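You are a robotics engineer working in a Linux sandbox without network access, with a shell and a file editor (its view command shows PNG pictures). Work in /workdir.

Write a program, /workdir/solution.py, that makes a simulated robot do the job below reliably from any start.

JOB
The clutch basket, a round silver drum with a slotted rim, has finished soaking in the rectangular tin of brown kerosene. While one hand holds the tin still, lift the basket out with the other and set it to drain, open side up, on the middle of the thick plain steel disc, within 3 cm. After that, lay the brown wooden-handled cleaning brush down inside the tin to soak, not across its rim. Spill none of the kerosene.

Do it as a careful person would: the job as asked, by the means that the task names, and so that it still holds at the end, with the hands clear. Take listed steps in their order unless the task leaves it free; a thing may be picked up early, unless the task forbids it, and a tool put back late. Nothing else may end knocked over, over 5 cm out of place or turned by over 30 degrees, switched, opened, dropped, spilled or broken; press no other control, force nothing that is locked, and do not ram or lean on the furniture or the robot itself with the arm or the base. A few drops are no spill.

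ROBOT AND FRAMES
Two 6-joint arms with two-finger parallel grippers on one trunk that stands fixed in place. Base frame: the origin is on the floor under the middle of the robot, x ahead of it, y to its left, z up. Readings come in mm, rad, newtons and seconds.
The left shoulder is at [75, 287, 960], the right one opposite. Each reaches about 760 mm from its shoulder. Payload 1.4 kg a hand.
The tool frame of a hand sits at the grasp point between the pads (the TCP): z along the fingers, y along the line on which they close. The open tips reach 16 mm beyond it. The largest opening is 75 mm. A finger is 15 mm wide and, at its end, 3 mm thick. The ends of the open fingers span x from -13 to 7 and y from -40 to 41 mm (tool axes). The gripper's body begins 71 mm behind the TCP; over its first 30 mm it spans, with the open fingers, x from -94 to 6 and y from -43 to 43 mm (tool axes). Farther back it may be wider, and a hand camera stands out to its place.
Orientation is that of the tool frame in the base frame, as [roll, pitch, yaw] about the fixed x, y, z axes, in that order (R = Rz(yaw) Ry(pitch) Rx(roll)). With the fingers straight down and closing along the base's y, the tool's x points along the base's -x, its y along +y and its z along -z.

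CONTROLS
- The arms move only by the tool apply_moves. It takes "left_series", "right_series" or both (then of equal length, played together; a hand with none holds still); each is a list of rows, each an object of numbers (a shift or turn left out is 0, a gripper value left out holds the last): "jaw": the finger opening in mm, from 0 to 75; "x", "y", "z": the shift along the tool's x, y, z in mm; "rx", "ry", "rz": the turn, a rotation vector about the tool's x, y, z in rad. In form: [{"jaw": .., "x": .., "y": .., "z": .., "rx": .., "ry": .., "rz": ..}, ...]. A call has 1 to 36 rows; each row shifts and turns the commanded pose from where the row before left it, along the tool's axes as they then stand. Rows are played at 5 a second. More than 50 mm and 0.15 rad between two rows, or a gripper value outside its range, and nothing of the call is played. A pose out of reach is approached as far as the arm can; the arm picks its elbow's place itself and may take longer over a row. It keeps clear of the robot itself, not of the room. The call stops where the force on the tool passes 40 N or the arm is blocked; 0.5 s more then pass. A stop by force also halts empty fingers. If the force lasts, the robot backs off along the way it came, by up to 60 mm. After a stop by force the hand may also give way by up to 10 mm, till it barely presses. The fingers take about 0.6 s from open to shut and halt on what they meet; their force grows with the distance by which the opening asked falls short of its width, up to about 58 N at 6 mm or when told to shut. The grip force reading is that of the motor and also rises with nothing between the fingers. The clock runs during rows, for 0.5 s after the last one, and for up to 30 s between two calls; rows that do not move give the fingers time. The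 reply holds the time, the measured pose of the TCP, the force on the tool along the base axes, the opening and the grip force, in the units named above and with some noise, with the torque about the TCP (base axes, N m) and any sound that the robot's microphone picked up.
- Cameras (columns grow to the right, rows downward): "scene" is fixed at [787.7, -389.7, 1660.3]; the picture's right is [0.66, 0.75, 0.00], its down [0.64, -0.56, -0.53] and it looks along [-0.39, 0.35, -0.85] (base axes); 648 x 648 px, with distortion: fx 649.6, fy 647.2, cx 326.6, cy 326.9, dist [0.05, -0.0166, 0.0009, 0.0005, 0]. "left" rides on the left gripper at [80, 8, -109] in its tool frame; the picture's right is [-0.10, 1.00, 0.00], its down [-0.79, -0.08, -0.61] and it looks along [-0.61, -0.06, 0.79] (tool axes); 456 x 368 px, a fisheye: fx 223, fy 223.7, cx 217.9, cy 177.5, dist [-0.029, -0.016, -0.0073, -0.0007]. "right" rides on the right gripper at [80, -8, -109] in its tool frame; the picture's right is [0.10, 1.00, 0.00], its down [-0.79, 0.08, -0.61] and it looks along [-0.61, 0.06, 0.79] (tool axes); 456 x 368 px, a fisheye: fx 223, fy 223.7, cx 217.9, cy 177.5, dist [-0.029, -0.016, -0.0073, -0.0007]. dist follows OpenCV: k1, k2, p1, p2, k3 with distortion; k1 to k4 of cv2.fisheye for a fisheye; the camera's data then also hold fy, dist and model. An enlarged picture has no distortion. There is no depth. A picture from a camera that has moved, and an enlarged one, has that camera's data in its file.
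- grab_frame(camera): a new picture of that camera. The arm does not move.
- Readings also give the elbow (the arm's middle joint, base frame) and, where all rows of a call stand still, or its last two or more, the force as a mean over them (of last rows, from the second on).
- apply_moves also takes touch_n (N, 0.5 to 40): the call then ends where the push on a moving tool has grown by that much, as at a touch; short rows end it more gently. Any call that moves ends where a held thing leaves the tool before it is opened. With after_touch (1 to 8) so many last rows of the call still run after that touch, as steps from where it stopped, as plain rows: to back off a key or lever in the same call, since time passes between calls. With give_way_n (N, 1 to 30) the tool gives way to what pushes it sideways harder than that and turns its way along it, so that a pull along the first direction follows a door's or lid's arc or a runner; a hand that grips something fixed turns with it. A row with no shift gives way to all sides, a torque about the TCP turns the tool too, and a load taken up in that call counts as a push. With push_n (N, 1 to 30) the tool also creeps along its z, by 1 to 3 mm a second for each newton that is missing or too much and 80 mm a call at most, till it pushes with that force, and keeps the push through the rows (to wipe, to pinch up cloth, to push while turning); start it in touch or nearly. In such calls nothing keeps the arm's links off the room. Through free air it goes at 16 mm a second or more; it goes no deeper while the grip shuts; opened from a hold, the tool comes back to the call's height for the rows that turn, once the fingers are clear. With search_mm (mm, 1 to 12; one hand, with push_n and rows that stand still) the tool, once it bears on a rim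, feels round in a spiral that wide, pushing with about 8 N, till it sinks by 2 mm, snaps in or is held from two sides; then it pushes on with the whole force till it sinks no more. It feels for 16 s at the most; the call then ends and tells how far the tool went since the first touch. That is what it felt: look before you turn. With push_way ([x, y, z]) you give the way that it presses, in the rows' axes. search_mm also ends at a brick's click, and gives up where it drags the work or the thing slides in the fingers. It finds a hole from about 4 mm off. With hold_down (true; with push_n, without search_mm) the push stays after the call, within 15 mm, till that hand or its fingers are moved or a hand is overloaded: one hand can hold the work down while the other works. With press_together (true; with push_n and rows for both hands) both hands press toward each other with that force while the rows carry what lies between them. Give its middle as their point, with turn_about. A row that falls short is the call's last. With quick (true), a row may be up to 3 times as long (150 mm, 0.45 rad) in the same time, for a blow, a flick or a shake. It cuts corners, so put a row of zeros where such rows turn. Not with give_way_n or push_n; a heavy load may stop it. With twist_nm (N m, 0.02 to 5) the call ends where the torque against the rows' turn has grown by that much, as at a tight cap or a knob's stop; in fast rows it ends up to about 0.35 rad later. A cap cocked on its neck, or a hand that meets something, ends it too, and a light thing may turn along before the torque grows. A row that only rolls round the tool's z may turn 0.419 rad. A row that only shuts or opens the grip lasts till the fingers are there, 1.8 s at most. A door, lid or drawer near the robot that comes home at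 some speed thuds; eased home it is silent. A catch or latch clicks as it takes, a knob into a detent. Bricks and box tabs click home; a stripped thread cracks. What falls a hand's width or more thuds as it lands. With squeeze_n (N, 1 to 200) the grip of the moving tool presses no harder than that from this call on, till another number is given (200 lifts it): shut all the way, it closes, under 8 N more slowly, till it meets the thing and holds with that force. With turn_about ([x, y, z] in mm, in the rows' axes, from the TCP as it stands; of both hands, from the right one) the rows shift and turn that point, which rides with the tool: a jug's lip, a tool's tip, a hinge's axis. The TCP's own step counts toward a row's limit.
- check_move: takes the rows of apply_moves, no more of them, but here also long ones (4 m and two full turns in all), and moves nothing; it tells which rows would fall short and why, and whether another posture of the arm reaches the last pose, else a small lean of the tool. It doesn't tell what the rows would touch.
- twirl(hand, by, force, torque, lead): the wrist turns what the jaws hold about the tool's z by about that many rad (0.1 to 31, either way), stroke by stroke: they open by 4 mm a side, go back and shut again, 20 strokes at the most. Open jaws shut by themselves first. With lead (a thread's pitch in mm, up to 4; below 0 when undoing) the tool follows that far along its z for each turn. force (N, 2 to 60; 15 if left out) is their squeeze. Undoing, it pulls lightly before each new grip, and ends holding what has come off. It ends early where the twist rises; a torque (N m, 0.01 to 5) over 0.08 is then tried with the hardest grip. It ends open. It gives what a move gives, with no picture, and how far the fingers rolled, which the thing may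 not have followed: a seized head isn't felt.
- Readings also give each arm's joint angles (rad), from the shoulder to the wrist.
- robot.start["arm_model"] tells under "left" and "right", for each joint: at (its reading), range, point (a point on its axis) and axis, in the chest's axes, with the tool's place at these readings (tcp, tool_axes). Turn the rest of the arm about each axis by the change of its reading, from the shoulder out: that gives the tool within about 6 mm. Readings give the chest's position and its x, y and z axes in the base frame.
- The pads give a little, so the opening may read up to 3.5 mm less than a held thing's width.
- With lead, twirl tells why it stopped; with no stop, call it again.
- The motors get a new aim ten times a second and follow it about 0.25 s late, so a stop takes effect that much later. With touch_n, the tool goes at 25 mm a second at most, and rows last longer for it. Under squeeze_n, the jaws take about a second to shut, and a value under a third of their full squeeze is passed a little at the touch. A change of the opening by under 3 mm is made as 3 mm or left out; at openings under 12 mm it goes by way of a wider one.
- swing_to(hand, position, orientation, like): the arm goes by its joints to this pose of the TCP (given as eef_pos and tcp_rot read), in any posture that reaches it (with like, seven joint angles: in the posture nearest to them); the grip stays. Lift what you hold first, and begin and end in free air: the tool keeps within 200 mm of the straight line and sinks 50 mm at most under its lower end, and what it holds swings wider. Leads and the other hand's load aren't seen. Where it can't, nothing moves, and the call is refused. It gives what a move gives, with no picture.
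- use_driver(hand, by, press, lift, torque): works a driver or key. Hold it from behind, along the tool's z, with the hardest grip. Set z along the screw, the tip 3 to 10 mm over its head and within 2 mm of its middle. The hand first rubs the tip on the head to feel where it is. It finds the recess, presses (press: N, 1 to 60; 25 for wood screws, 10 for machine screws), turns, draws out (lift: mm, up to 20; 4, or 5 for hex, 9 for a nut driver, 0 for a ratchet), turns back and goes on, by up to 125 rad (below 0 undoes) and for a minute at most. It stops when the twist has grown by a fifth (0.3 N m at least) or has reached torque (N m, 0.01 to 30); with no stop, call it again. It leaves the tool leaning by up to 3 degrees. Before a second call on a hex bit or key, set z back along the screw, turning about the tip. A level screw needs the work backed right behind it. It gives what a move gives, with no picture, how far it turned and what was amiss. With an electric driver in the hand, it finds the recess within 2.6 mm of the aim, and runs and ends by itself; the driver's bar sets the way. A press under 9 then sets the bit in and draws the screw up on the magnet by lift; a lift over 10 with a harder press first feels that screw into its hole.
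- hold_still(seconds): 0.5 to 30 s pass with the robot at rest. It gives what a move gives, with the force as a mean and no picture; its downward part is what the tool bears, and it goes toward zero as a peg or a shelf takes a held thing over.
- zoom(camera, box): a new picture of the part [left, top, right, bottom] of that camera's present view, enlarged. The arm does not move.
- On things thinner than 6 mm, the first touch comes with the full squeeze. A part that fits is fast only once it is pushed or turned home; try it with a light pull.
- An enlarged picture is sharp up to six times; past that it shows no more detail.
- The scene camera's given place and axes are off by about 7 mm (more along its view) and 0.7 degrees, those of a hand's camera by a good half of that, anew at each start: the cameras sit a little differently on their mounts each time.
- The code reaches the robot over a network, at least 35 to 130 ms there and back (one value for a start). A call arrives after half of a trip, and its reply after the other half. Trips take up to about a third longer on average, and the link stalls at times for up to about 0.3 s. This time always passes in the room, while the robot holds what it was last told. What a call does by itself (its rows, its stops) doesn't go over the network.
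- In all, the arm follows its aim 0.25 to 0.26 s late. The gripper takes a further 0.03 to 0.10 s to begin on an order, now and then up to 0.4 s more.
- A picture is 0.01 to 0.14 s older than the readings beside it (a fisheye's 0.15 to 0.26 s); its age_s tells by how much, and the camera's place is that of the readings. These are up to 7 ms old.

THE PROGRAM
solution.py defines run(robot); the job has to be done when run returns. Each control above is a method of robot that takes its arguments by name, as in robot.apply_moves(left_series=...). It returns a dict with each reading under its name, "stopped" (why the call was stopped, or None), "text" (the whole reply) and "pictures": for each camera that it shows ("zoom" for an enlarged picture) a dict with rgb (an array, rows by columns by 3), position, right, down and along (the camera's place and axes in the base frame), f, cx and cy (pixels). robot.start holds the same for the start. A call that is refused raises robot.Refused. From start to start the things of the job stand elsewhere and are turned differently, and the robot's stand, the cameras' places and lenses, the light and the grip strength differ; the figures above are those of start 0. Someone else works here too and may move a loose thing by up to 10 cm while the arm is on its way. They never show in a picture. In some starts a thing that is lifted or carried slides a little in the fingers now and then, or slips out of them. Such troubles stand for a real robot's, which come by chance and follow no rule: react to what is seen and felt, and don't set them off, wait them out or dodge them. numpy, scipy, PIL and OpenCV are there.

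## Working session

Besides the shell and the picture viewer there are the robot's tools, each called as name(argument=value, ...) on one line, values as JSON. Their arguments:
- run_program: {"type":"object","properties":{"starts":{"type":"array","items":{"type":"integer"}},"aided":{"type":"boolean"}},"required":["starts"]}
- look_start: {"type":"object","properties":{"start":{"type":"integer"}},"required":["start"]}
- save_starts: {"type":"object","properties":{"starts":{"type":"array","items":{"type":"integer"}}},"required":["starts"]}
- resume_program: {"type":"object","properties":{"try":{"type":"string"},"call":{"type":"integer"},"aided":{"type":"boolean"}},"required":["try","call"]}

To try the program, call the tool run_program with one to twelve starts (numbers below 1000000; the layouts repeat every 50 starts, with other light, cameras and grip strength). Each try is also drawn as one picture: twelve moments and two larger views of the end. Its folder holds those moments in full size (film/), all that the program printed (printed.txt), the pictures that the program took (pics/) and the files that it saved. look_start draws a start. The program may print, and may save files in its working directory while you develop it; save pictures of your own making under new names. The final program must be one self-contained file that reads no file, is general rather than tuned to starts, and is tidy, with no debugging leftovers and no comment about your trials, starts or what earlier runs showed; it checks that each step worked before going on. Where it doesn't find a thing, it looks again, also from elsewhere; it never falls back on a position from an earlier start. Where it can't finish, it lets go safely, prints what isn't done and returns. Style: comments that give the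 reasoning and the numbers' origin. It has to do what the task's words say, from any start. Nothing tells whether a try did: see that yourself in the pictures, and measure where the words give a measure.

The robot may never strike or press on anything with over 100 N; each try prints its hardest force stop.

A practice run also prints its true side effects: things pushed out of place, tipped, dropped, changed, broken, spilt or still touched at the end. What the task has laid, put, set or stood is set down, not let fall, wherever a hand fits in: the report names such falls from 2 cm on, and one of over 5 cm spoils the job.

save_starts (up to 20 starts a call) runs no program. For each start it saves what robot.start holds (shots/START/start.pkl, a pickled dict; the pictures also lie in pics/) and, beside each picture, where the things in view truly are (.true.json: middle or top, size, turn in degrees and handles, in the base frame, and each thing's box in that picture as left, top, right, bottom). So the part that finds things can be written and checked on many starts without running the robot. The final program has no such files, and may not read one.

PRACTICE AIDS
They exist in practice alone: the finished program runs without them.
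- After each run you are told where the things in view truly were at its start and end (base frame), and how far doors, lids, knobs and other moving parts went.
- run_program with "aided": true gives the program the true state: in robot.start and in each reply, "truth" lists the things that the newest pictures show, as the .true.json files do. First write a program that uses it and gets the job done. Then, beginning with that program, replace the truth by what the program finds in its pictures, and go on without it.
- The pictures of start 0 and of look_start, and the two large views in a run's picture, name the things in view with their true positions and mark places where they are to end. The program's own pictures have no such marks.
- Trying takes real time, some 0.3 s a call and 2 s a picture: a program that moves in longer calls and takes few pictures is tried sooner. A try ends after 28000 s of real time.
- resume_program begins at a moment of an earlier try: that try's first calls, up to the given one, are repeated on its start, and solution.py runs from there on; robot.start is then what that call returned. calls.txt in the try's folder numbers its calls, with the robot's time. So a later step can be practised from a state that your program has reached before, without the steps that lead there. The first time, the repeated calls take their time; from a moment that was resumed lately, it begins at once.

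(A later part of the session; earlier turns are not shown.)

```bash
cd /workdir; cat src/20_vision.py
```

```text
# --------------------------------------------------------------------------------- seeing

RIDGE, BRIGHT, ANY = range(3)   # a thin bright line; an edge bright on its inner side; any edge
# Points on a thing's edges, their outward normals, the kind of edge, and whether it is seen
# always (0), only from behind (-1) or only from the front (1).
Shape = namedtuple("Shape", "points normals kinds facing")
# How well a shape fits (0 to 1), its pose, and the true pose of the hand that saw it.
Sighting = namedtuple("Sighting", "merit pose tool")


def make_shape(rows):
    points, normals, kinds, facing = map(np.array, zip(*rows))
    return Shape(points.astype(float), normals.astype(float), kinds, facing)


def radial(degrees):
    return np.array([np.cos(np.radians(degrees)), np.sin(np.radians(degrees)), 0.0])


def tin_shape():
    rows, (a, b), corner = [], TIN_HALF, 9.0
    for sign in (-1, 1):
        rows += [((sign * a, y, 0), (sign, 0, 0), RIDGE, 0)
                 for y in np.linspace(corner - b, b - corner, 25)]
        rows += [((x, sign * b, 0), (0, sign, 0), RIDGE, 0)
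                 for x in np.linspace(corner - a, a - corner, 21)]
    for out in map(radial, (45, 135, 225, 315)):
        rows.append((np.sign(out) * (a - corner, b - corner, 0) + corner * out, out, RIDGE, 0))
    return make_shape(rows)


def basket_shape():
    """The tabs' tops. Only their far edges count: a near one has the tab's side behind it."""
    rows, (inner, outer) = [], TAB_RADII
    for tab in TAB_ANGLES:
        for out in map(radial, tab + np.array([-6, 0, 6])):
            rows += [(outer * out, out, BRIGHT, -1), (inner * out, -out, BRIGHT, -1)]
        for sign, z in itertools.product((-1, 1), (0, -2)):
            end = tab + 8.5 * sign
            rows.append((radial(end) * (inner + outer) / 2 + (0, 0, z), radial(end + 90 * sign),
                         BRIGHT, -1))
    # The dark bore in the hub tells the basket from the disc, which is as wide as its rim.
    rows += [(10.5 * out - (0, 0, 19), -out, BRIGHT, 0) for out in map(radial, range(0, 360, 30))]
    return make_shape(rows)


def disc_shape():
    return make_shape([(DISC_RADIUS * out, out, BRIGHT, 0) for out in map(radial, range(0, 360, 5))])


def brush_shape():
    """Outline of handle and ferrule: the upper edge all round, the lower one where it shows."""
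    half = np.r_[[[BRUSH_PROFILE[0, 0], 0]], BRUSH_PROFILE]
    rows = []
    for (a, b), side in itertools.product(zip(half, half[1:]), (-1, 1)):
        length = np.linalg.norm(b - a)
        out = np.array([a[1] - b[1], side * (b[0] - a[0]), 0]) / length
        count = int(length / 4) + 1
        for part in (np.arange(count) + 0.5) / count:
            x, y = a + (b - a) * part
            rows += [((x, side * y, 0), out, ANY, 0), ((x, side * y, -10), out, ANY, 1)]
    # The hanging hole fixes the place along the handle when the head is behind the fingers.
    rows += [(3 * out - (72, 0, 0), -out, BRIGHT, 0) for out in map(radial, range(0, 360, 45))]
    return make_shape(rows)


def spread(level=0.0, height=0.0, tilt=0.0, yaw=0.0):
    """How far a pose may be off (mm and degrees), as standard deviations of a nudge."""
    return np.maximum([level, level, height, *np.radians([tilt, tilt, yaw])], 1e-5)


class View:
    """A picture with its camera. A hand's camera is put where that hand truly is."""

    def __init__(self, picture, hand=None):
        self.picture, self.hand = picture, hand
        self.camera = shift(*picture["position"])
        self.camera[:3, :3] = np.transpose([picture[k] for k in ("right", "down", "along")])
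        self.tool, self.doubt = self.camera, spread(height=7)   # the scene camera's error
        rgb = picture["rgb"].astype(np.float32)
        # In logarithms an edge's strength does not depend on the light or the colour cast.
        self.colour = cv2.GaussianBlur(np.log(rgb + 20), (0, 0), 0.7)
        self.open = np.ones(rgb.shape[:2], np.uint8)
        if hand:
            self.tool, self.doubt = hand.pose, hand.doubt
            self.camera = hand.pose @ inverse(hand.read) @ self.camera
            self.hide_gripper()
        self.open = cv2.erode(self.open, np.ones((7, 7)), borderValue=0)

    def hide(self, points):
        """Leave out what lies behind the hull of these points."""
        outline = cv2.convexHull(self.project(points).round().astype(np.int32))
        cv2.fillConvexPoly(self.open, outline, 0)

    def hide_gripper(self):
        """Leave out the fisheye's black corners, the fingers and the gripper's body."""
        rows, columns = np.indices(self.open.shape)
        self.open[np.hypot(columns - self.picture["cx"], rows - self.picture["cy"])
                  > 0.99 * self.picture["f"]] = 0
        spheres = hand_spheres(self.hand.opening)
        finger = spheres[spheres[:, 2] > -70, :3]
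        self.hide(place(self.tool, spheres[(spheres[:, 2] < -70) & (spheres[:, 0] < 10), :3]))
        for side in (-1, 1):
            outer = finger[finger[:, 1] * side > 0]
            pad = outer * (1, 0, 1) + (0, side * self.hand.opening / 2, 0)
            self.hide(place(self.tool, np.r_[outer, pad]))

    def project(self, points):
        picture = self.picture
        x, y, z = np.moveaxis((points - self.camera[:3, 3]) @ self.camera[:3, :3], -1, 0)
        if picture.get("model") == "fisheye":
            radius = np.hypot(x, y) + 1e-9
            theta = np.minimum(np.arctan2(radius, z), 1.3)      # the polynomial folds back later
            scale = theta * np.polyval([*picture["dist"][::-1], 1], theta ** 2) / radius
            x, y = x * scale, y * scale
        else:
            x, y = x / np.maximum(z, 1), y / np.maximum(z, 1)
            k1, k2, p1, p2, k3 = picture.get("dist", np.zeros(5))
            square = np.minimum(x * x + y * y, 1.5)
            scale = np.polyval([k3, k2, k1, 1], square)
            x, y = (x * scale + 2 * p1 * x * y + p2 * (square + 2 * x * x),
                    y * scale + 2 * p2 * x * y + p1 * (square + 2 * y * y))
        return np.stack([picture["f"] * x + picture["cx"],
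                         picture.get("fy", picture["f"]) * y + picture["cy"]], -1)

    def shows(self, points, tin=None):
        """Which points are in the picture and hidden neither by the gripper nor by the tin."""
        shown = sample(self.open, self.project(points), cv2.BORDER_CONSTANT) > 0
        if tin is not None:
            # Follow the sight line up to the rim's height: it must not pass through a wall.
            sight = self.camera[:3, 3] - points
            part = np.clip((tin[2, 3] + 2 - points[..., 2]) / np.maximum(sight[..., 2], 1), 0, 1)
            inside = beside_tin(tin, points)[0] < 0
            for share in (0.33, 0.67, 1):
                level = beside_tin(tin, points + sight * (share * part)[..., None])[0]
                shown &= (part == 0) | np.where(inside, level < -3, level > 3)
        return shown


def sample(image, pixels, border=cv2.BORDER_REPLICATE):
    grid = np.float32(pixels).reshape(-1, pixels.shape[-2], 2)
    values = cv2.remap(image, grid, None, cv2.INTER_LINEAR, borderMode=border)
    return values.reshape(pixels.shape[:-1] + image.shape[2:])


def edge_responses(colour_at):
    """Strength of each kind of edge, from the colours at offsets (px) along its normal."""
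    def grey(colour):
        return (colour[..., 1] + colour[..., 2]) / 2    # kerosene is dark in green and blue
    change = colour_at(-1) - colour_at(1)
    step = grey(change)
    flanks = np.maximum(grey(colour_at(-2.5)), grey(colour_at(2.5)))
    # On the far side the rim is barely brighter than the wall; the step behind it helps there.
    ridge = 1.5 * (grey(colour_at(0)) - flanks) + 0.25 * np.abs(step)
    # Brown wood can be as bright as the grey bench: red against blue tells them apart.
    tinted = 0.6 * np.abs(step) + 1.5 * np.abs(change[..., 0] - change[..., 2])
    return ridge, step, tinted


def find_edges(view, pixels, across, kinds, reach):
    """Offset (px) and strength (0 to 1) of the best edge within reach across each point."""
    offsets = np.arange(-reach, reach + 0.1, 0.5)
    response = np.choose(kinds[:, None], edge_responses(
        lambda k: sample(view.colour, pixels[:, None] + (offsets + k)[:, None] * across[:, None])))
    response = response * np.exp(-0.5 * (offsets / (1.2 * reach)) ** 2)
    rows, peak = np.arange(len(pixels)), np.clip(response.argmax(1), 1, len(offsets) - 2)
    a, b, c = (response[rows, peak + k] for k in (-1, 0, 1))
    fraction = np.clip((c - a) / np.maximum(2 * (2 * b - a - c), 1e-6), -1, 1)
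    return offsets[peak] + 0.5 * fraction, np.clip(b / 0.3, 0, 1)


def track(view, shape, guess, doubt, nudges, tin):
    """Pull a shape onto the picture's edges, looking less far in each round.

    The twelve unknowns are a nudge of the thing and one about the TCP for the hand's error;
    their doubts decide which of the two takes up what is seen.
    """
    tcp, score, seen = view.tool[:3, 3], 0.0, 0.0
    for reach in (12, 9, 6, 4, 3, 2, 2):
        pose = nudge(nudge(guess, nudges[:6], guess[:3, 3]), nudges[6:], tcp)
        points, normals = place(pose, shape.points), shape.normals @ pose[:3, :3].T
        sight = view.camera[:3, 3] - points
        front = (sight * normals).sum(1) / np.linalg.norm(sight, axis=1)
        turned_to_us = shape.facing * (front - 0.1) >= 0
        used = turned_to_us & view.shows(points, tin)
        seen = used.sum() / turned_to_us.sum()
        if used.sum() < 12:
            return nudges, 0.0, 0.0
        points, normals = points[used], normals[used]
        pixels = view.project(points)
        slopes = np.stack([view.project(points + axis) - pixels for axis in np.eye(3)], -1)
        along = np.einsum("nij,nj->ni", slopes, np.cross(normals, pose[:3, 2]))
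        across = along[:, ::-1] * (1, -1) / (np.linalg.norm(along, axis=1)[:, None] + 1e-9)
        gain = np.einsum("ni,nij->nj", across, slopes)
        outward = np.where((gain * normals).sum(1) < 0, -1, 1)[:, None]
        across, gain = across * outward, gain * outward
        offsets, strength = find_edges(view, pixels, across, shape.kinds[used], reach)
        jacobian = np.c_[gain, np.cross(points - pose[:3, 3], gain),
                         gain, np.cross(points - tcp, gain)] * doubt
        step = np.zeros(12)
        for _ in range(4):
            # Stray edges lose their weight; neighbouring points are not independent, hence / 3.
            misses = offsets - jacobian @ step
            weights = strength / (1 + (4 * misses / reach) ** 2) ** 2 / max(0.7, reach / 4) ** 2 / 3
            step = np.linalg.solve(jacobian.T @ (jacobian * weights[:, None]) + np.eye(12),
                                   jacobian.T @ (weights * offsets) - nudges / doubt)
        nudges = nudges + step * doubt
        score = np.mean(strength * np.exp(-(offsets - jacobian @ step) ** 2))
    return nudges, score, seen


def fit(view, shape, guess, thing_doubt, tin=None, tries=1):
    """Best of some tracks from scattered starts. Straying far from the guess costs merit."""
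    doubt = np.r_[thing_doubt, view.doubt]
    scatter = np.random.default_rng(0).normal(size=(tries, 12)) * 0.7 * doubt
    scatter[0] = 0
    sightings = []
    for start in scatter:
        nudges, score, seen = track(view, shape, guess, doubt, start, tin)
        hand_error = nudge(np.eye(4), nudges[6:], view.tool[:3, 3])
        sightings.append(Sighting(score * np.sqrt(seen) - 0.002 * np.sum((nudges / doubt) ** 2),
                                  nudge(guess, nudges[:6], guess[:3, 3]),
                                  inverse(hand_error) @ view.tool))
    return best_of(sightings)


def best_of(sightings):
    return max(sightings, key=lambda sighting: sighting.merit)


def search(view, shape, height, yaws, area, tin, count):
    """Likeliest poses of a level thing with its top at this height, anywhere in the area.

    The picture is redrawn as seen from above on that level, where the outline has its true
    size; its edges then vote for each place on a 2.5 mm grid and each yaw.
    """
    cell = 2.5
    margin = int(np.linalg.norm(shape.points, axis=1).max() / cell) + 2
    (x0, x1), (y0, y1) = area
    xs = x0 + cell * np.arange(-margin, (x1 - x0) // cell + margin, 0.5)
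    ys = y0 + cell * np.arange(-margin, (y1 - y0) // cell + margin, 0.5)
    plane = np.stack([*np.meshgrid(xs, ys), np.full((len(ys), len(xs)), height)], -1)
    top = sample(view.colour, view.project(plane))
    shown = view.shows(plane[::2, ::2], tin)
    grid = np.moveaxis(np.indices(top.shape[:2], np.float32)[::-1], 0, -1)
    responses = [edge_responses(lambda k: sample(top, grid + np.float32(k * radial(way)[:2])))
                 for way in range(0, 360, 20)]
    votes = {}
    for way, kind in itertools.product(range(18), set(shape.kinds)):
        # Taking off the response along the edge keeps clutter from voting for everything.
        along = np.maximum(responses[(way + 4) % 18][kind], responses[(way + 14) % 18][kind])
        strength = np.clip((responses[way][kind] - np.maximum(along, 0)) / 0.25, 0, 1)
        strength = cv2.dilate(np.float32(strength), np.ones((5, 5)))[::2, ::2]
        votes[way, kind] = np.where(shown, strength, np.float32(0.25))
    level = shape.points[:, 2] > -1
    rows, columns = np.subtract(shown.shape, 2 * margin)
    best, best_yaw = np.zeros((rows, columns), np.float32), np.zeros((rows, columns))
    for yaw in yaws:
        steps = np.rint(place(turn(z=yaw), shape.points[level]) / cell).astype(int) + margin
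        normals = place(turn(z=yaw), shape.normals[level])
        ways = np.rint(np.degrees(np.arctan2(normals[:, 1], normals[:, 0])) / 20).astype(int) % 18
        total = sum(votes[way, kind][j:j + rows, i:i + columns]
                    for (i, j, _), way, kind in zip(steps, ways, shape.kinds[level]))
        best_yaw[total > best] = yaw
        best = np.maximum(best, total)
    poses = []
    for _ in range(count):
        j, i = np.unravel_index(best.argmax(), best.shape)
        poses.append(shift(x0 + i * cell, y0 + j * cell, height) @ turn(z=best_yaw[j, i]))
        cv2.circle(best, (int(i), int(j)), 8, 0, -1)
    return poses



class Thing:
    """A thing of the job: what it looks like, and its pose as last seen (None when lost)."""

    def __init__(self, name, shape, levels, period, sure, bulk=None):
        self.name, self.shape = name, shape
        self.levels = levels            # heights at which its top can come to rest
        self.period = period            # it looks the same after a turn by so many degrees
        self.sure = sure                # a merit that clutter does not reach
        self.bulk = bulk                # for what is carried: points whose hull holds all of it
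        self.pose = None

    def spot(self, view, area, tin):
        """The best sighting of the thing within an area."""
        facing = 0 if self.pose is None else heading(self.pose)
        yaws = facing + np.arange(-self.period / 2, self.period / 2, 4)
        resting = spread(level=8, yaw=3)
        sightings = [fit(view, self.shape, guess, resting, tin, tries=2) for level in self.levels
                     for guess in search(view, self.shape, level, yaws, area, tin, count=4)]
        if self.pose is not None:
            level = min(self.levels, key=lambda level: abs(level - self.pose[2, 3]))
            guess = shift(*self.pose[:2, 3], level) @ turn(z=facing)
            sightings.append(fit(view, self.shape, guess, resting, tin, tries=10))
        best = best_of(sightings)
        if self.bulk is not None:
            # A dropped thing may lean and the brush floats; that has to fit clearly better.
            loose = fit(view, self.shape, best.pose, spread(8, 12, 6, 3), tin, tries=10)
            if loose.merit > best.merit + 0.1:
                return loose
        return best


def job_things():
    ring = np.array([radial(way) for way in range(0, 360, 20)])
    basket_bulk = np.r_[ring * (TAB_RADII[1] + 3), ring * (BASKET_RADIUS + 3) - (0, 0, BASKET_HEIGHT)]
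    brush_bulk = np.r_[BRUSH_OUTLINE, BRUSH_OUTLINE - (0, 0, BRUSH_HEIGHT)]
    rim, disc = BENCH_Z + TIN_HEIGHT, BENCH_Z + DISC_HEIGHT
    return (Thing("tin", tin_shape(), [rim], 180, 0.35),
            Thing("basket", basket_shape(), [BENCH_Z + TIN_FLOOR + BASKET_HEIGHT, disc + BASKET_HEIGHT],
                  30, 0.33, basket_bulk),
            Thing("disc", disc_shape(), [disc], 1, 0.45),
            Thing("brush", brush_shape(), [BENCH_Z + BRUSH_HEIGHT, rim + BRUSH_HEIGHT], 360, 0.55,
                  brush_bulk))
```

```bash
cd /workdir; cat src/30_hand.py
```

```text
# ----------------------------------------------------------------------------------- arms

class Hand:
    """One arm with its gripper and camera. Poses going in and out are true poses.

    The motors' readings are some mm and degrees off; the camera measures that error (see
    correct), and the hand takes it into account. The soft joints trail their command by their
    friction and their load, so each joint is commanded that far ahead.
    """

    JOINTS = [0, 1, 3, 4, 5, 6]             # the third of the seven readings is not a joint
    # About 80 % of how far each joint trails in free motion: falling short is mended by one
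    # more step the same way, while overshooting means crossing the whole dead band again.
    FRICTION = np.radians([0.15, 0.6, 0.35, 0.35, 0.28, 0.28])
    ELBOW_BENT = 0.7                        # rad; 14 mm short of the stretched arm at 0.24

    def __init__(self, robot, name):
        self.robot, self.name = robot, name
        self.side = 1 if name == "left" else -1
        start, model = robot.start, robot.start["arm_model"][name]
        chest = shift(*start["chest position"])
        chest[:3, :3] = np.transpose(start["chest axes"])
        self.model_angles = np.array(model["at"])[self.JOINTS]
        self.limits = np.array(model["range"])[self.JOINTS].T
        self.pivots = place(chest, model["point"])[self.JOINTS]
        self.axes = (np.array(model["axis"]) @ chest[:3, :3].T)[self.JOINTS]
        tool = shift(*model["tcp"])
        tool[:3, :3] = Rotation.from_matrix(np.transpose(model["tool_axes"])).as_matrix()
        self.model_tool = chest @ tool
        self.offset = np.zeros(3)           # true minus read position, base axes
        self.twist = np.eye(4)              # true against read orientation, tool axes
        self.doubt = spread(5, 6, 3, 3)     # how far the true pose may still be off
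        self.load = np.zeros(6)             # how far gravity holds each joint off its command
        self.idle_load = self.load          # the same with empty fingers
        self.carried = None                 # the thing in the fingers
        self.held = np.eye(4)               # its pose in the tool frame
        self.way_back = []                  # poses that lead back to where it was taken from
        self.take_readings(start)
        self.command = self.read

    def take_readings(self, reply):
        self.read = shift(*reply[self.name + "_eef_pos"])
        self.read[:3, :3] = Rotation.from_euler("xyz", reply[self.name + "_tcp_rot"]).as_matrix()
        self.opening = reply[self.name + "_opening"]
        seed = np.array(reply[self.name + "_joint angles"])[self.JOINTS]
        self.angles = self.solve(self.read, seed)[0]

    @property
    def pose(self):
        return shift(*self.offset) @ self.read @ self.twist

    def correct(self, true_pose):
        self.offset = true_pose[:3, 3] - self.read[:3, 3]
        self.twist[:3, :3] = self.read[:3, :3].T @ true_pose[:3, :3]
        self.doubt = spread(2, 3, 1, 1)     # what a change of posture or load adds again

    def as_read(self, pose):
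        return shift(*-self.offset) @ pose @ self.twist.T

    def forward(self, angles):
        """Tool pose at these joint angles, and its Jacobian."""
        link, pivots, axes = np.eye(4), [], []
        for pivot, axis, angle in zip(self.pivots, self.axes, angles - self.model_angles):
            pivots.append(place(link, pivot))
            axes.append(link[:3, :3] @ axis)
            joint = spin(axis * angle)
            joint[:3, 3] = pivot - joint[:3, :3] @ pivot
            link = link @ joint
        tool = link @ self.model_tool
        return tool, np.c_[np.cross(axes, tool[:3, 3] - pivots), axes].T

    def solve(self, pose, angles):
        """Joint angles for a pose as read, by damped least squares, and whether they meet it."""
        weights = np.array([1, 1, 1, 200, 200, 200.0])      # a turn counts at the hand's length
        for _ in range(25):
            tool, jacobian = self.forward(angles)
            error = difference(tool, pose) * weights
            if np.linalg.norm(error) < 0.1:
                break
            jacobian = jacobian * weights[:, None]
            step = np.linalg.solve(jacobian.T @ jacobian + 20 * np.eye(6), jacobian.T @ error)
            angles = np.clip(angles + step / max(1, np.abs(step).max() / 0.5), *self.limits)
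        return angles, np.linalg.norm(error) < 1

    def reaches(self, pose):
        """Whether a pose can be met with the elbow bent and 6 degrees to spare in each joint."""
        angles, met = self.solve(self.as_read(pose), self.model_angles)
        spare = min((angles - self.limits[0]).min(), (self.limits[1] - angles).min())
        return met and angles[2] > self.ELBOW_BENT and spare > np.radians(6)

    def over(self, pose, height=None):
        """A pose raised, by default clear of all things, and drawn back if the arm is too short."""
        height = max(0.0, CLEAR_Z - pose[2, 3]) if height is None else height
        poses = [shift(-back * height, 0, height) @ pose for back in (0, 0.1, 0.2, 0.3, 0.4)]
        return next(filter(self.reaches, poses), poses[0])

    def play(self, rows, **options):
        try:
            reply = self.robot.apply_moves(**{self.name + "_series": rows}, **options)
        except self.robot.Refused as refusal:
            raise Trouble(f"a move of the {self.name} hand was refused: {refusal}")
        self.take_readings(reply)
        if reply["stopped"]:
            self.command = self.read        # a stop makes the measured pose the commanded one
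            raise Trouble(f"the {self.name} hand was stopped: {reply['stopped']}")

    def drive(self, goal, speed):
        """Take the command to a goal along a straight line, easing in and out."""
        start, way = self.command, difference(self.command, goal)
        # Five rows a second; easing makes the middle rows 1.5 times the mean, hence 0.095 rad
        # to stay under the limit of 0.15.
        count = int(max(np.linalg.norm(way[:3]) * 5 / speed, np.linalg.norm(way[3:]) / 0.095)) + 1
        parts = np.arange(count + 1) / count
        poses = [between(start, goal, part) for part in parts ** 2 * (3 - 2 * parts)]
        rows = []
        for a, b in zip(poses, poses[1:]):
            step = difference(a, b).reshape(2, 3) @ a[:3, :3]
            rows.append(dict(zip(("x", "y", "z", "rx", "ry", "rz"), map(float, step.ravel()))))
        rows.append({"x": 0.0})             # a still row lets the arm catch up before it is read
        for first in range(0, len(rows), 36):
            self.play(rows[first:first + 36])
        self.command = goal
        if self.carried and not self.grips():
            raise Trouble(f"the {self.carried.name} has left the fingers")

    def step_to(self, pose, speed):
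        """One move with each joint commanded ahead; returns how far the joints then trail."""
        goal, near = self.as_read(pose), self.angles
        for part in (0.25, 0.5, 0.75):
            near = self.solve(between(self.read, goal, part), near)[0]
        angles = self.solve(goal, near)[0]
        way = np.clip((angles - near) / np.radians(0.03), -1, 1)
        aim = angles + self.load + way * self.FRICTION
        self.drive(self.forward(aim)[0], speed)
        return aim - self.angles

    def learn(self, lag):
        """In free air, what friction does not explain of a lag is load."""
        self.load = np.clip(self.load, lag - self.FRICTION, lag + self.FRICTION)

    def miss(self, pose):
        """Distance from a pose in mm; a turn counts as far as it moves the gripper's body."""
        return np.linalg.norm(difference(self.pose, pose) * [1, 1, 1, 100, 100, 100])

    def move(self, pose, speed=120, within=np.inf):
        """Go to a pose in free air, stepping again while it is missed by over `within` mm."""
        for _ in range(4):
            self.learn(self.step_to(pose, speed))
            if self.miss(pose) < within:
                return
        if self.miss(pose) > 12:
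            raise Trouble(f"the {self.name} hand does not get to where it is sent")

    def travel(self, pose, within=3):
        """Go up, across above everything on the bench, and down to a pose."""
        if apart(self.pose, pose) > 15 or angle(self.pose, pose) > 8:
            if self.pose[2, 3] < CLEAR_Z - 8:
                self.move(self.over(self.pose), within=8)
            swing = azimuth(pose) - azimuth(self.pose)
            if abs(swing) > 120:
                # The short way round might lead backward, through the wrist's stop.
                halfway = between(self.pose, self.over(pose), 0.5)
                halfway[:3, :3] = (turn(z=swing / 2) @ self.pose)[:3, :3]
                self.move(halfway)
            if pose[2, 3] < CLEAR_Z:
                self.move(self.over(pose))
        self.move(pose, within=within)

    def lower(self, pose):
        """Go down to a pose among things, in short steps, and stop if something is in the way.

        The arm gives about 0.4 N for each mm that it is held back: one step is 10 N at most.
        """
        start = self.pose
        count = int(self.miss(pose) / 25) + 1
        for part in np.arange(1, count + 1) / count:
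            goal = between(start, pose, part)
            lag = self.step_to(goal, 60)
            if self.miss(goal) > 9:
                raise Trouble(f"something is in the way of the {self.name} hand")
            self.learn(lag)
        if self.miss(pose) > 3:
            self.move(pose, 60, within=3)

    def touch_down(self, pose):
        """Go on down past a pose till something bears the hand; returns its height over the pose.

        The force reading is blurred by friction, but a soft arm that stays behind its aim
        by 5 mm is touching, and with only some 2 N.
        """
        for below in (6, 10, 14, 18):
            self.step_to(raised(pose, -below), 40)
            height = self.pose[2, 3] - pose[2, 3]
            if height + below > 5:
                return height
        raise Trouble(f"the {self.name} hand feels nothing under it")

    def jaws(self, opening, **options):
        self.play([{"jaw": float(opening)}, {"x": 0.0}], **options)

    def grips(self):
        """Shut on nothing the opening reads about 0; the thinnest thing held reads 3 mm."""
        return self.opening > 1.5

    def grip(self, force, widest):
        self.idle_load = self.load
        self.jaws(0, squeeze_n=force)
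        if not self.grips() or self.opening > widest:
            raise Trouble(f"the {self.name} hand's grip missed (opening {self.opening:.0f} mm)")

    def release(self, opening):
        """Open. The lead for a load comes off first, or the freed hand would spring up."""
        if self.carried:
            self.carried, self.held, self.load = None, np.eye(4), self.idle_load
            self.step_to(self.pose, 40)
        self.jaws(opening)


@functools.lru_cache
def hand_spheres(opening):
    """The hand as spheres (x, y, z, radius) in the tool frame, for planning round the tin.

    The fingers are wedges: 3 mm thick at the tip and, as the hand camera shows them, 25 mm
    at the root. The camera is a 25 mm cube on a rod from the wrist.
    """
    spheres = []
    for z, back, thickness in ((14, -13, 3), (-5, -20, 6), (-25, -35, 11), (-46, -55, 18),
                               (-67, -75, 25)):
        for x, y in itertools.product(np.linspace(back, 6, 4), (-1, 1)):
            spheres.append((x, y * (opening / 2 + thickness), z, 0))
    for x, y, z in itertools.product((-94, -44, 6), (-43, -20, 0, 20, 43), (-71, -86, -101)):
        spheres.append((x, y, z, 0))
    spheres += [(-44, 0, z, 36) for z in (-130, -170, -210)]
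    spheres += [(x, 0, -109 - (80 - x) / 3, 8) for x in (0, 20, 40, 60)] + [(80, 0, -109, 22)]
    return np.array(spheres, float)


def room_round(tool, opening, tin):
    """Least gap to the tin's walls as the hand comes straight down to a pose.

    All but the fingers must also stay above the bench and out of the kerosene.
    """
    spheres = hand_spheres(opening)
    middles, radii = place(tool, spheres[:, :3]), spheres[:, 3]
    to_walls = min((tin_gap(tin, middles + (0, 0, up)) - radii).min() for up in (0, 20, 40, 60))
    ground = BENCH_Z + KEROSENE_DEPTH * (beside_tin(tin, middles)[0] < 0)
    return min(to_walls, (middles[:, 2] - radii - ground)[spheres[:, 2] < -70].min())


def room_between(tool, other_tool):
    """Least gap between two hands."""
    spheres = hand_spheres(30)
    gaps = place(tool, spheres[:, :3])[:, None] - place(other_tool, spheres[:, :3])
    return (np.linalg.norm(gaps, axis=2) - spheres[:, 3] - spheres[:, 3, None]).min()


def standing(tilt):
    """A tilted tool above the origin, with the lowest edge of its fingertips at height 0."""
    return raised(pointing(tilt), -place(pointing(tilt), [(-13, 0, 16), (7, 0, 16)])[:, 2].min())


def look_heights(tool):
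    """Two heights over a pose from which to look at it, on the way down.

    At the lower one the camera is still 55 mm above the tin's rim, so that it sees in.
    """
    camera = place(tool, (80, 0, -109))[2]
    low = max(40.0, BENCH_Z + TIN_HEIGHT + 55 - camera)
    return max(low + 40, CLEAR_Z - tool[2, 3]), low
```

```bash
cd /workdir; cat src/40_job.py
```

```text
# ------------------------------------------------------------------------------- planning

# Openings in mm. The tin's wall and the tabs are under 5 mm thick and the handle is 22 mm wide,
# which leaves 12 mm or more on each side; inside the tin the fingers only just let go.
WALL_OPENING, TAB_OPENING, HANDLE_OPENING, TIN_OPENING = 40, 30, 56, 32


def choose(hand, options):
    """The first pose of the best option (merit, pose, later poses) whose poses are all reached."""
    reached = {}
    for _, *poses in sorted(options, key=lambda option: -option[0]):
        for pose in poses:
            if id(pose) not in reached:
                reached[id(pose)] = hand.reaches(pose)
            if not reached[id(pose)]:
                break
        else:
            return poses[0]
    raise OutOfReach(f"the {hand.name} hand does not reach that far")


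def wall_grasps(tin):
    """Pinches of the tin's left wall, 20 mm short of its middle and 26 mm deep."""
    quarters = round(-heading(tin) / 90)
    wall = tin @ turn(z=90 * quarters) @ shift(-20, TIN_HALF[(quarters + 1) % 2], -10)
    return [(-tilt, wall @ pointing(tilt), raised(wall, 50) @ pointing(tilt))
            for tilt in range(10, 56, 3)]


def tab_grasps(basket, disc, tin, other_tool):
    """Pinches of one tab of the rim, fingertips on the basket's floor, with a way to the disc.

    The basket is wider than the jaws open, so it hangs from one side and only a deep grip
    keeps it level. The less the hand is tilted, the better its camera sees into the tin.
    """
    options = []
    for tab, facing, tilt in itertools.product(TAB_ANGLES, (90, -90), range(26, 60, 4)):
        pose = (basket @ turn(z=tab) @ shift(np.mean(TAB_RADII), 0, -TAB_HEIGHT) @ turn(z=facing)
                @ standing(tilt))
        if abs(azimuth(pose)) > 80 or room_between(pose, other_tool) < 30:
            continue
        room = room_round(pose, TAB_OPENING, tin)
        if room > 0:
            merit = min(room, 12) - 0.2 * tilt - 0.03 * abs(azimuth(pose))
            lifted = raised(pose, CLEAR_Z - pose[2, 3])
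            # The scene camera may have seen the disc up to 25 mm too near.
            for farther in (0, 25):
                ends = disc_placings(pose, inverse(pose) @ basket, shift(farther) @ disc, tin)
                options += [(merit + farther / 5, pose, lifted, *end) for _, *end in ends]
    return options


def disc_placings(tool, held, disc, tin):
    """Tool poses that stand the held basket on the middle of the disc, the less turned the better."""
    on_disc = shift(*disc[:3, 3]) @ turn(z=heading(tool @ held)) @ shift(z=BASKET_HEIGHT)
    poses = {yaw: on_disc @ turn(z=yaw) @ inverse(held) for yaw in range(-60, 61, 20)}
    return [(-abs(yaw), pose, raised(pose, 50)) for yaw, pose in poses.items()
            if room_round(pose, TAB_OPENING, tin) > 10]


# The brush (206 mm) fits into the tin (170 x 210 mm) with room to spare only near a diagonal.
# Its yaw and its middle in the tin's frame, and the gap that this leaves to the walls in mm;
# the same holds mirrored into the other three corners.
BRUSH_BERTHS = ((-55, -18, 18, 8), (-60, -9, 17, 5), (-65, 1, 16, 3))


def tin_placings(held, tin):
    """Tool poses that lay the held brush on the tin's floor, the roomier the better."""
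    floor = TIN_FLOOR + BRUSH_HEIGHT - TIN_HEIGHT
    head = shift(BRUSH_PROFILE[-1, 0])
    options = []
    for (yaw, x, y, gap), mirror, end in itertools.product(BRUSH_BERTHS, (1, -1), (0, 180)):
        berth = tin @ turn(z=end) @ shift(x, mirror * y, floor) @ turn(z=mirror * yaw)
        # Tipping the head down lets the hand stand steeper, clear of the rim, in a far tin.
        for dip in (0, 6):
            pose = berth @ head @ turn(y=dip) @ inverse(head) @ inverse(held)
            if abs(azimuth(pose)) < 100:
                # The brush floats, so it is enough if the hand gets to within 5 mm of the floor.
                room = room_round(raised(pose, 5), TIN_OPENING, tin)
                if room > 1:
                    options.append((min(room, 8) + 0.7 * gap - 0.3 * dip, pose, raised(pose, 110)))
    return options


def bench_placings(held, tin):
    """Tool poses that lay the brush down left of the tin, turned for a grasp that fits into it.

    That is 480 mm ahead, where the wrist turns farthest either way. All rank below the tin.
    """
    options = []
    for y, yaw in itertools.product((260, 330), range(-115, -30, 15)):
        pose = shift(480, tin[1, 3] + y, BENCH_Z + BRUSH_HEIGHT) @ turn(z=yaw) @ inverse(held)
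        if abs(azimuth(pose)) < 120 and room_round(pose, HANDLE_OPENING, tin) > 15:
            options.append((-0.1 * abs(yaw - BRUSH_BERTHS[0][0]) - 0.02 * y, pose))
    return options


def handle_grasps(brush, tin):
    """Grasps across the brush's handle, with a way into the tin or else to a better place.

    Only a hand that faces along the brush, with the right tilt, gets down into the tin. The
    hand may come at the handle askew where it must: the closing jaws turn the light brush.
    """
    options = []
    for x, facing, tilt in itertools.product((-30, -45, -15), (0, 180), (8, 14, 20, 26, 32, 38, 43, 47)):
        spot, tool = shift(x, 0, -BRUSH_HEIGHT), turn(z=facing) @ standing(tilt)
        held = inverse(spot @ tool)
        ends = tin_placings(held, tin) + bench_placings(held, tin)
        for skew in (0, -15, 15, -30, 30, -40, 40):
            pose = brush @ spot @ turn(z=skew) @ tool
            swings_free = skew == 0 or tin_gap(tin, place(pose @ held, BRUSH_OUTLINE)).min() > 15
            if abs(azimuth(pose)) < 120 and swings_free and room_round(pose, HANDLE_OPENING, tin) > 4:
                # The handle is widest at -30 mm, and the camera sees the brush best at 26 degrees.
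                merit = -0.015 * skew ** 2 - 0.05 * abs(x + 30) - 0.05 * abs(tilt - 26)
                options += [(merit + end_merit, pose, *end) for end_merit, *end in ends]
    return options


# -------------------------------------------------------------------------------- the job

class Job:
    """The left hand holds the tin and lays the brush in; the right hand moves the basket."""

    def __init__(self, robot):
        self.robot = robot
        self.left, self.right = Hand(robot, "left"), Hand(robot, "right")
        self.tin, self.basket, self.disc, self.brush = job_things()
        self.tin_held = False

    # Looking

    def picture(self, camera):
        return self.robot.grab_frame(camera=camera)["pictures"][camera]

    def view(self, hand, picture):
        """The view of a hand's camera, less what the thing in its fingers hides."""
        view = View(picture, hand)
        if hand.carried:
            view.hide(place(hand.pose @ hand.held, hand.carried.bulk))
        return view

    def spot(self, thing, view, area):
        return thing.spot(view, area, None if thing is self.tin else self.tin.pose)

    def look(self, hand, thing, picture=None):
        """See a thing anew from close by, and with it the hand's own error.

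        The search reaches 130 mm from where it was last seen, as someone may have moved it.
        """
        picture = picture or self.picture(hand.name)
        if hand.carried:
            self.see_held(hand, picture)
        sighting = self.spot(thing, self.view(hand, picture), around(thing.pose, 130))
        if sighting.merit < thing.sure:
            thing.pose = None
            raise Trouble(f"the {thing.name} is not where it was seen")
        hand.correct(sighting.tool)
        thing.pose = sighting.pose

    def see_held(self, hand, picture):
        """Measure how the carried thing lies in the fingers: it may have slid."""
        view = View(picture, hand)
        view.doubt = spread()
        sighting = fit(view, hand.carried.shape, hand.pose @ hand.held, spread(5, 5, 4, 3),
                       self.tin.pose, tries=16)
        if sighting.merit > 0.25:
            hand.held = inverse(hand.pose) @ sighting.pose

    def find(self, hand, thing):
        """Look for a lost thing all over the bench: with the scene camera, then from the hand."""
        for view in self.survey(hand):
            sighting = self.spot(thing, view, WORK_AREA)
            if sighting.merit > thing.sure + 0.07:
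                thing.pose = sighting.pose
                return
        raise Trouble(f"the {thing.name} is nowhere to be seen")

    def survey(self, hand):
        yield View(self.picture("scene"))
        for x, y in ((430, 100), (430, 330), (560, 380), (560, 130)):
            hand.travel(shift(x, hand.side * y, 980) @ pointing(10), within=np.inf)
            yield self.view(hand, self.picture(hand.name))

    def need(self, hand, *things):
        for thing in things:
            if thing.pose is None:
                self.find(hand, thing)

    # Moving

    def come_over(self, hand, thing, plan, stages=2):
        """Come down toward a planned pose at a thing, looking at each stage; returns the pose.

        If a look moves the pose by more than the plans allow for, it is planned afresh.
        """
        planned = None
        for _ in range(8):
            if planned is None:
                goal = planned = choose(hand, plan())
                relative = inverse(thing.pose) @ planned @ hand.held
                heights = list(look_heights(goal)[:stages])
            if not heights:
                return goal
            hand.travel(hand.over(goal, heights.pop(0)))
            self.look(hand, thing)
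            goal = thing.pose @ relative @ inverse(hand.held)
            if apart(goal, planned) > 8 or angle(goal, planned) > 6:
                planned = None
        raise Trouble(f"the {thing.name} is seen somewhere else at each look")

    def pick(self, hand, thing, grasp, force, widest):
        """Grip just above what the fingertips touch: the camera's height is 4 mm unsure."""
        hand.lower(raised(grasp, 6))
        grasp = raised(grasp, hand.touch_down(grasp) + 1)
        hand.step_to(grasp, 40)
        hand.grip(force, widest)
        hand.carried, hand.held = thing, inverse(hand.pose) @ thing.pose
        hand.way_back = [grasp]

    def set_down(self, hand, goal, opening):
        """Lower the carried thing till it rests, let go, and draw back to see it."""
        thing = hand.carried
        hand.lower(raised(goal, 10))
        hand.touch_down(goal)
        thing.pose = hand.pose @ hand.held
        hand.release(opening)
        hand.move(hand.over(hand.pose), 80, within=5)

    def park(self, hand):
        hand.travel(shift(280, hand.side * 220, 1010) @ pointing(0), within=np.inf)

    # The basket

    def hold_tin(self):
        hand = self.left
        self.need(hand, self.tin)
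        hand.jaws(WALL_OPENING)
        grasp = self.come_over(hand, self.tin, lambda: wall_grasps(self.tin.pose))
        hand.lower(grasp)
        hand.grip(20, widest=9)             # 20 N hold the thin wall without bending it
        self.tin_held = True
        return True

    def basket_on_disc(self):
        basket, disc = self.basket.pose, self.disc.pose
        # 20 mm, as 10 of the 30 mm allowed are kept for what the cameras get wrong.
        return apart(basket, disc) < 20 and abs(basket[2, 3] - disc[2, 3] - BASKET_HEIGHT) < 8

    def lift_basket(self):
        hand, basket = self.right, self.basket
        self.need(hand, basket, self.disc)
        hand.jaws(TAB_OPENING)
        grasp = self.come_over(hand, basket, lambda: tab_grasps(
            basket.pose, self.disc.pose, self.tin.pose, self.left.pose))
        if self.basket_on_disc():
            return
        self.pick(hand, basket, grasp, 200, widest=10)
        in_tin = beside_tin(self.tin.pose, basket.pose[:3, 3])[0] < 0
        # Out through the tin's middle, 13 mm to the right to pass the other gripper's body.
        aside = in_tin * (self.tin.pose[:2, 3] - (0, 13) - basket.pose[:2, 3])
        start = hand.way_back[0]
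        # The first steps are short: the arm sags as it takes the weight and has to learn it.
        for height in (10, 25, 50, 75, CLEAR_Z - start[2, 3]):
            pose = shift(*aside * min(height / 50, 1), height) @ start
            hand.move(pose, 60, within=4)
            hand.way_back.insert(0, pose)
        if in_tin:
            self.robot.hold_still(seconds=3)        # the kerosene runs off into the tin

    def drain_basket(self):
        hand, basket, disc = self.right, self.basket, self.disc
        if not hand.carried:
            self.lift_basket()
        if hand.carried:
            self.need(hand, disc)
            goal = self.come_over(hand, disc, lambda: disc_placings(
                hand.pose, hand.held, disc.pose, self.tin.pose), stages=1)
            self.set_down(hand, goal, TAB_OPENING)
            self.look(hand, basket)
        return self.basket_on_disc()

    # The brush

    def brush_in_tin(self):
        """Whether both ends of the brush are inside the walls and well below the rim."""
        ends = place(self.brush.pose, [(BRUSH_PROFILE[0, 0], 0, 0), (BRUSH_PROFILE[-1, 0], 0, 0)])
        level, height = beside_tin(self.tin.pose, ends)
        return level.max() < 10 and height.max() < -15

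    def lift_brush(self):
        hand, brush = self.left, self.brush
        hand.jaws(HANDLE_OPENING)
        grasp = self.come_over(hand, brush, lambda: handle_grasps(brush.pose, self.tin.pose))
        self.pick(hand, brush, grasp, 40, widest=32)
        # The jaws have turned the handle straight and drawn it into their middle.
        skew = (azimuth(hand.pose) - heading(brush.pose) + 90) % 180 - 90
        gripped = place(inverse(brush.pose), hand.pose[:3, 3])[0]
        straight = (shift(*hand.pose[:2, 3], brush.pose[2, 3]) @ turn(z=heading(brush.pose) + skew)
                    @ shift(-gripped))
        hand.held = inverse(hand.pose) @ straight
        hand.move(hand.over(hand.way_back[0]), 80, within=5)
        hand.way_back.insert(0, hand.pose)
        self.see_held(hand, self.picture(hand.name))

    def soak_brush(self):
        hand, brush, tin = self.left, self.brush, self.tin
        self.need(hand, tin)
        if not hand.carried:
            self.need(hand, brush)
            if self.brush_in_tin():
                return True
            self.lift_brush()
        try:
            goal = self.come_over(hand, tin, lambda: tin_placings(hand.held, tin.pose), stages=1)
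            opening = TIN_OPENING
        except OutOfReach:
            goal, opening = choose(hand, bench_placings(hand.held, tin.pose)), HANDLE_OPENING
            hand.travel(hand.over(goal))
        self.set_down(hand, goal, opening)
        self.look(hand, brush)
        return self.brush_in_tin()

    # Trying, and giving up

    def achieve(self, hand, step, tries):
        """Repeat a step till it reports its goal met; each try goes on from how things are."""
        reason = "it did not end where it should"
        for _ in range(tries):
            try:
                if step():
                    return
            except Trouble as trouble:
                reason = str(trouble)
                print(f"Trying again: {reason}")
                self.back_off(hand)
        raise Trouble(reason)

    def back_off(self, hand):
        """Rise clear, keeping what is still carried. What has slipped out lies about below."""
        with contextlib.suppress(Trouble):
            if not (hand.carried and hand.grips()):
                if hand.carried:
                    hand.carried.pose = hand.pose @ hand.held
                hand.release(TAB_OPENING)
            hand.move(hand.over(hand.pose), 80, within=8)

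    def clear(self, hand):
        """Put back what is still carried, let go, and take the hand out of the way."""
        with contextlib.suppress(Trouble):
            if hand.carried:
                hand.travel(hand.way_back[0])
                for pose in hand.way_back[1:]:
                    hand.lower(raised(pose, 3))
                hand.touch_down(hand.way_back[-1])
        with contextlib.suppress(Trouble):
            hand.release(max(hand.opening, WALL_OPENING))
            self.park(hand)


def run(robot):
    job = Job(robot)
    left_to_do = "the basket is not on the disc and the brush is not in the tin"
    try:
        job.need(job.left, job.tin, job.brush)
        job.need(job.right, job.basket, job.disc)
        job.achieve(job.left, job.hold_tin, tries=4)
        job.achieve(job.right, job.drain_basket, tries=7)
        left_to_do = "the brush is not in the tin"
        job.clear(job.right)
        job.left.release(WALL_OPENING)
        job.achieve(job.left, job.soak_brush, tries=9)
        print("Done: the basket drains on the disc and the brush soaks in the tin.")
    except Trouble as trouble:
        print(f"Not done: {left_to_do} ({trouble}).")
    job.clear(job.right)
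    job.clear(job.left)
```

```bash
cd /workdir; cat dev/build.sh; cat dev/wrap.py; cat dev/lib.py; cat dev/t_plan.py; cat dev/exp4.py; cat dev/mont.py; ls runs/012_start17 runs/008_start4 shots/0 shots/0/pics
```

```text
#!/bin/bash
# usage: build.sh file...   (concatenates the library with the given files into solution.py)
cd /workdir; cat src/10_geometry.py src/20_vision.py src/30_hand.py src/40_job.py "$@" > solution.py; python3 -m py_compile solution.py


# ---- development logging only
import pickle, time, copy
np.set_printoptions(precision=1, suppress=True, linewidth=200)
LOG = open('log.txt', 'w'); REC = []; TRUTH = {}; NOW = [0]
def note(*a): print(f'{NOW[0]:5.1f}', *a, file=LOG, flush=True)
def D(a, b): return difference(a, b) * [1, 1, 1, 57.3, 57.3, 57.3]
def desc(p): return f"{p[:3,3]} az{azimuth(p):.0f} t{np.degrees(np.arccos(-p[2,2])):.0f}"
def tdesc(p): return f"{p[:3,3]} y{heading(p):.0f} s{np.degrees(np.arccos(min(1,p[2,2]))):.0f}"
def tr(n):
    t = TRUTH.get(n)
    return '' if not t else f"T{t['centre']} y{t.get('yaw')} s{t.get('tilt')}"
def wrap(owner, name, after):
    old = getattr(owner, name)
    def new(*a, **k):
        try: r = old(*a, **k)
        except Trouble as e:
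            note('  !', name, e); raise
        after(r, *a, **k); return r
    setattr(owner, name, new)
_pic = Job.picture
def picture(self, camera):
    r = self.robot.grab_frame(camera=camera); TRUTH.clear()
    TRUTH.update({t['name'].split()[-1]: t for t in r.get('truth', [])})
    return r['pictures'][camera]
Job.picture = picture
_tr = Hand.take_readings
def take(self, reply): NOW[0] = reply.get('t', 0); _tr(self, reply)
Hand.take_readings = take
def rec(kind, view, **k):
    REC.append(dict(kind=kind, picture=dict(view.picture), camera=view.camera, tool=view.tool, doubt=view.doubt, open=view.open.copy(), truth=dict(TRUTH), **k))
    return len(REC) - 1
def a_spot(r, self, thing, view, area):
    n = rec('spot', view, name=thing.name, pose=thing.pose, area=area, tin=self.tin.pose, result=tuple(r))
    note(f'#{n} spot', thing.name, view.hand.name if view.hand else 'scene', f'm{r.merit:.2f}', tdesc(r.pose), 'hand', D(view.tool, r.tool), tr(thing.name))
wrap(Job, 'spot', a_spot)
_sh = Job.see_held
def see_held(self, hand, picture):
    global fit
    before = hand.pose @ hand.held; old = fit; got = []
    def f(*a, **k): got.append((a[0], old(*a, **k))); return got[-1][1]
    fit = f
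    try: _sh(self, hand, picture)
    finally: fit = old
    view, r = got[-1]
    n = rec('held', view, name=hand.carried.name, pose=before, tin=self.tin.pose, result=tuple(r))
    note(f'#{n} held', hand.carried.name, f'm{r.merit:.2f}', tdesc(r.pose), 'slid', D(before, r.pose), 'open', hand.opening, tr(hand.carried.name))
Job.see_held = see_held
wrap(Hand, 'touch_down', lambda r, h, p: note(h.name, f'touch {r:.1f}', D(p, h.pose)))
wrap(Hand, 'grip', lambda r, h, *a, **k: note(h.name, 'grip', h.opening))
wrap(Hand, 'release', lambda r, h, *a, **k: note(h.name, 'release', desc(h.pose)))
wrap(Hand, 'lower', lambda r, h, p: note(h.name, 'lowered', desc(p), D(p, h.pose)))
def a_move(r, h, p, *a, **k):
    if h.miss(p) > 6: note(h.name, 'MISS', desc(p), D(p, h.pose), np.degrees(h.load))
wrap(Hand, 'move', a_move)
wrap(Hand, 'play', lambda *a, **k: None)
_choose = choose
def choose(hand, options):
    p = _choose(hand, options); note(hand.name, 'plan', desc(p)); return p
_run = run
def run(robot):
    t0 = time.process_time()
    try: _run(robot)
    finally:
        note('cpu', round(time.process_time() - t0)); pickle.dump(REC, open('rec.pkl', 'wb'))
import sys,pickle,time,json,glob,os
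from PIL import Image
exec(''.join(open(f'/workdir/src/{f}.py').read() for f in('10_geometry','20_vision','30_hand','40_job')))
np.set_printoptions(precision=1,suppress=True,linewidth=170)
def load(f):
    c=json.load(open(f.replace('.png','.json')))
    c={k:(np.array(v) if isinstance(v,list) else v) for k,v in c.items()}
    c['rgb']=np.array(Image.open(f).convert('RGB'));return c
def draw(v,shape,pose,im=None,col=(0,255,0),k=1):
    im=cv2.resize(v.picture['rgb'],None,fx=k,fy=k,interpolation=cv2.INTER_CUBIC) if im is None else im
    for p in (v.project(place(pose,shape.points))+.5)*k-.5: cv2.circle(im,(int(round(p[0])),int(round(p[1]))),0,col,-1)
    return im
from lib import *
class Rb:
    start=pickle.load(open('shots/0/start.pkl','rb'))
L,R=Hand(Rb,'left'),Hand(Rb,'right')
def desc(p):
    z=p[:3,2];return f"az{azimuth(p):.0f} t{np.degrees(np.arccos(-z[2])):.0f}"
def ch(h,o):
    try: return choose(h,o)
    except Trouble: return None
def brush_plan(brush,tin):
    out=[];t0=time.time()
    for k in range(4):
        g=ch(L,handle_grasps(brush,tin))
        if g is None: out.append(f'y{heading(brush):.0f} NOGRASP');break
        skew=(azimuth(g)-heading(brush)+90)%180-90;x=(inverse(brush)@g)[0,3]
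        out.append(f"[y{heading(brush):.0f} s{x:.0f} k{skew:.0f} {desc(g)}]")
        held=inverse(g)@brush@shift(x)@turn(z=skew)@shift(-x)
        p=ch(L,tin_placings(held,tin))
        if p is not None: out.append(f"tin {desc(p)} room {room_round(raised(p,5),32,tin):.0f}");break
        p=choose(L,bench_placings(held,tin));brush=p@held
    else: out.append('LOOP')
    return ' '.join(out)+f' {time.time()-t0:.1f}s'
if __name__=='__main__':
  for s in map(int,sys.argv[1:]):
    T={t['name'].split()[-1]:t for t in json.load(open(f'shots/{s}/pics/000_scene.true.json'))['things']}
    tin=shift(*T['tin']['centre'][:2],835);basket=raised(tin,-29);disc=shift(*T['disc']['centre'][:2],786);brush=shift(*T['brush']['centre'][:2],772)@turn(z=T['brush']['yaw'])
    t0=time.time();w=choose(L,wall_grasps(tin));g=choose(R,tab_grasps(basket,disc,tin,w))
    d=ch(R,disc_placings(g,inverse(g)@basket,disc,tin))
    print(s,tin[:2,3],desc(w),'|',desc(g),round(room_round(g,30,tin)),'|',desc(d) if d is not None else 'NONE',f'{time.time()-t0:.1f}s |',brush[:2,3],brush_plan(brush,tin),flush=True)

import pickle
def run(robot):
    T={t['name'].split()[-1]:t for t in robot.start['truth']}
    brush=shift(*T['brush']['centre'][:2],772)@turn(z=T['brush']['yaw'])
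    L=Hand(robot,'left');out=[]
    def shot(p,tag):
        if not L.reaches(p): print('skip',tag);return
        L.travel(p,within=3);pic=robot.grab_frame(camera='left')['pictures']['left']
        px=View(pic).project(place(brush,np.r_[BRUSH_OUTLINE,BRUSH_OUTLINE-(0,0,14)]));lo,hi=px.min(0)-20,px.max(0)+20
        box=[int(max(0,lo[0])),int(max(0,lo[1])),int(min(455,hi[0])),int(min(367,hi[1]))]
        z=robot.zoom(camera='left',box=box)['pictures']['zoom']
        out.append(dict(tag=tag,picture=dict(pic),zoom=dict(z),read=L.read,angles=L.angles,opening=L.opening))
    cam=shift(80,8,-109)
    for tag,az,tilt,back,up in(('top',-90,0,40,215),('top2',0,0,40,215),('side',-90,45,230,45),('side2',-90,25,170,110),('end',0,45,250,50)):
        p=brush@shift(17)@turn(z=az)@shift(-back,0,up);ax=pointing(tilt)
        shot(p@shift(*-place(ax,cam[:3,3]))@ax,tag)
    pickle.dump(dict(T=T,shots=out,start={k:v for k,v in robot.start.items() if k!='pictures'}),open('sweep.pkl','wb'))
import sys
from PIL import Image
out,cols,size=sys.argv[1],int(sys.argv[2]),int(sys.argv[3]);fs=sys.argv[4:]
ims=[Image.open(f).convert('RGB') for f in fs]
ims=[i.resize((size,int(size*i.height/i.width)),Image.LANCZOS) for i in ims]
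h=max(i.height for i in ims)
M=Image.new('RGB',(size*cols,h*((len(ims)+cols-1)//cols)))
for k,i in enumerate(ims): M.paste(i,(size*(k%cols),h*(k//cols)))
M.save(out)
runs/008_start4:
calls.txt
film
film.png
log.txt
pics
printed.txt
rec.pkl
solution.py

runs/012_start17:
calls.txt
film
film.png
pics
printed.txt
solution.py
sweep.pkl

shots/0:
pics
start.pkl

shots/0/pics:
000_left.json
000_left.png
000_left.true.json
000_right.json
000_right.png
000_right.true.json
000_scene.json
000_scene.png
000_scene.true.json
```

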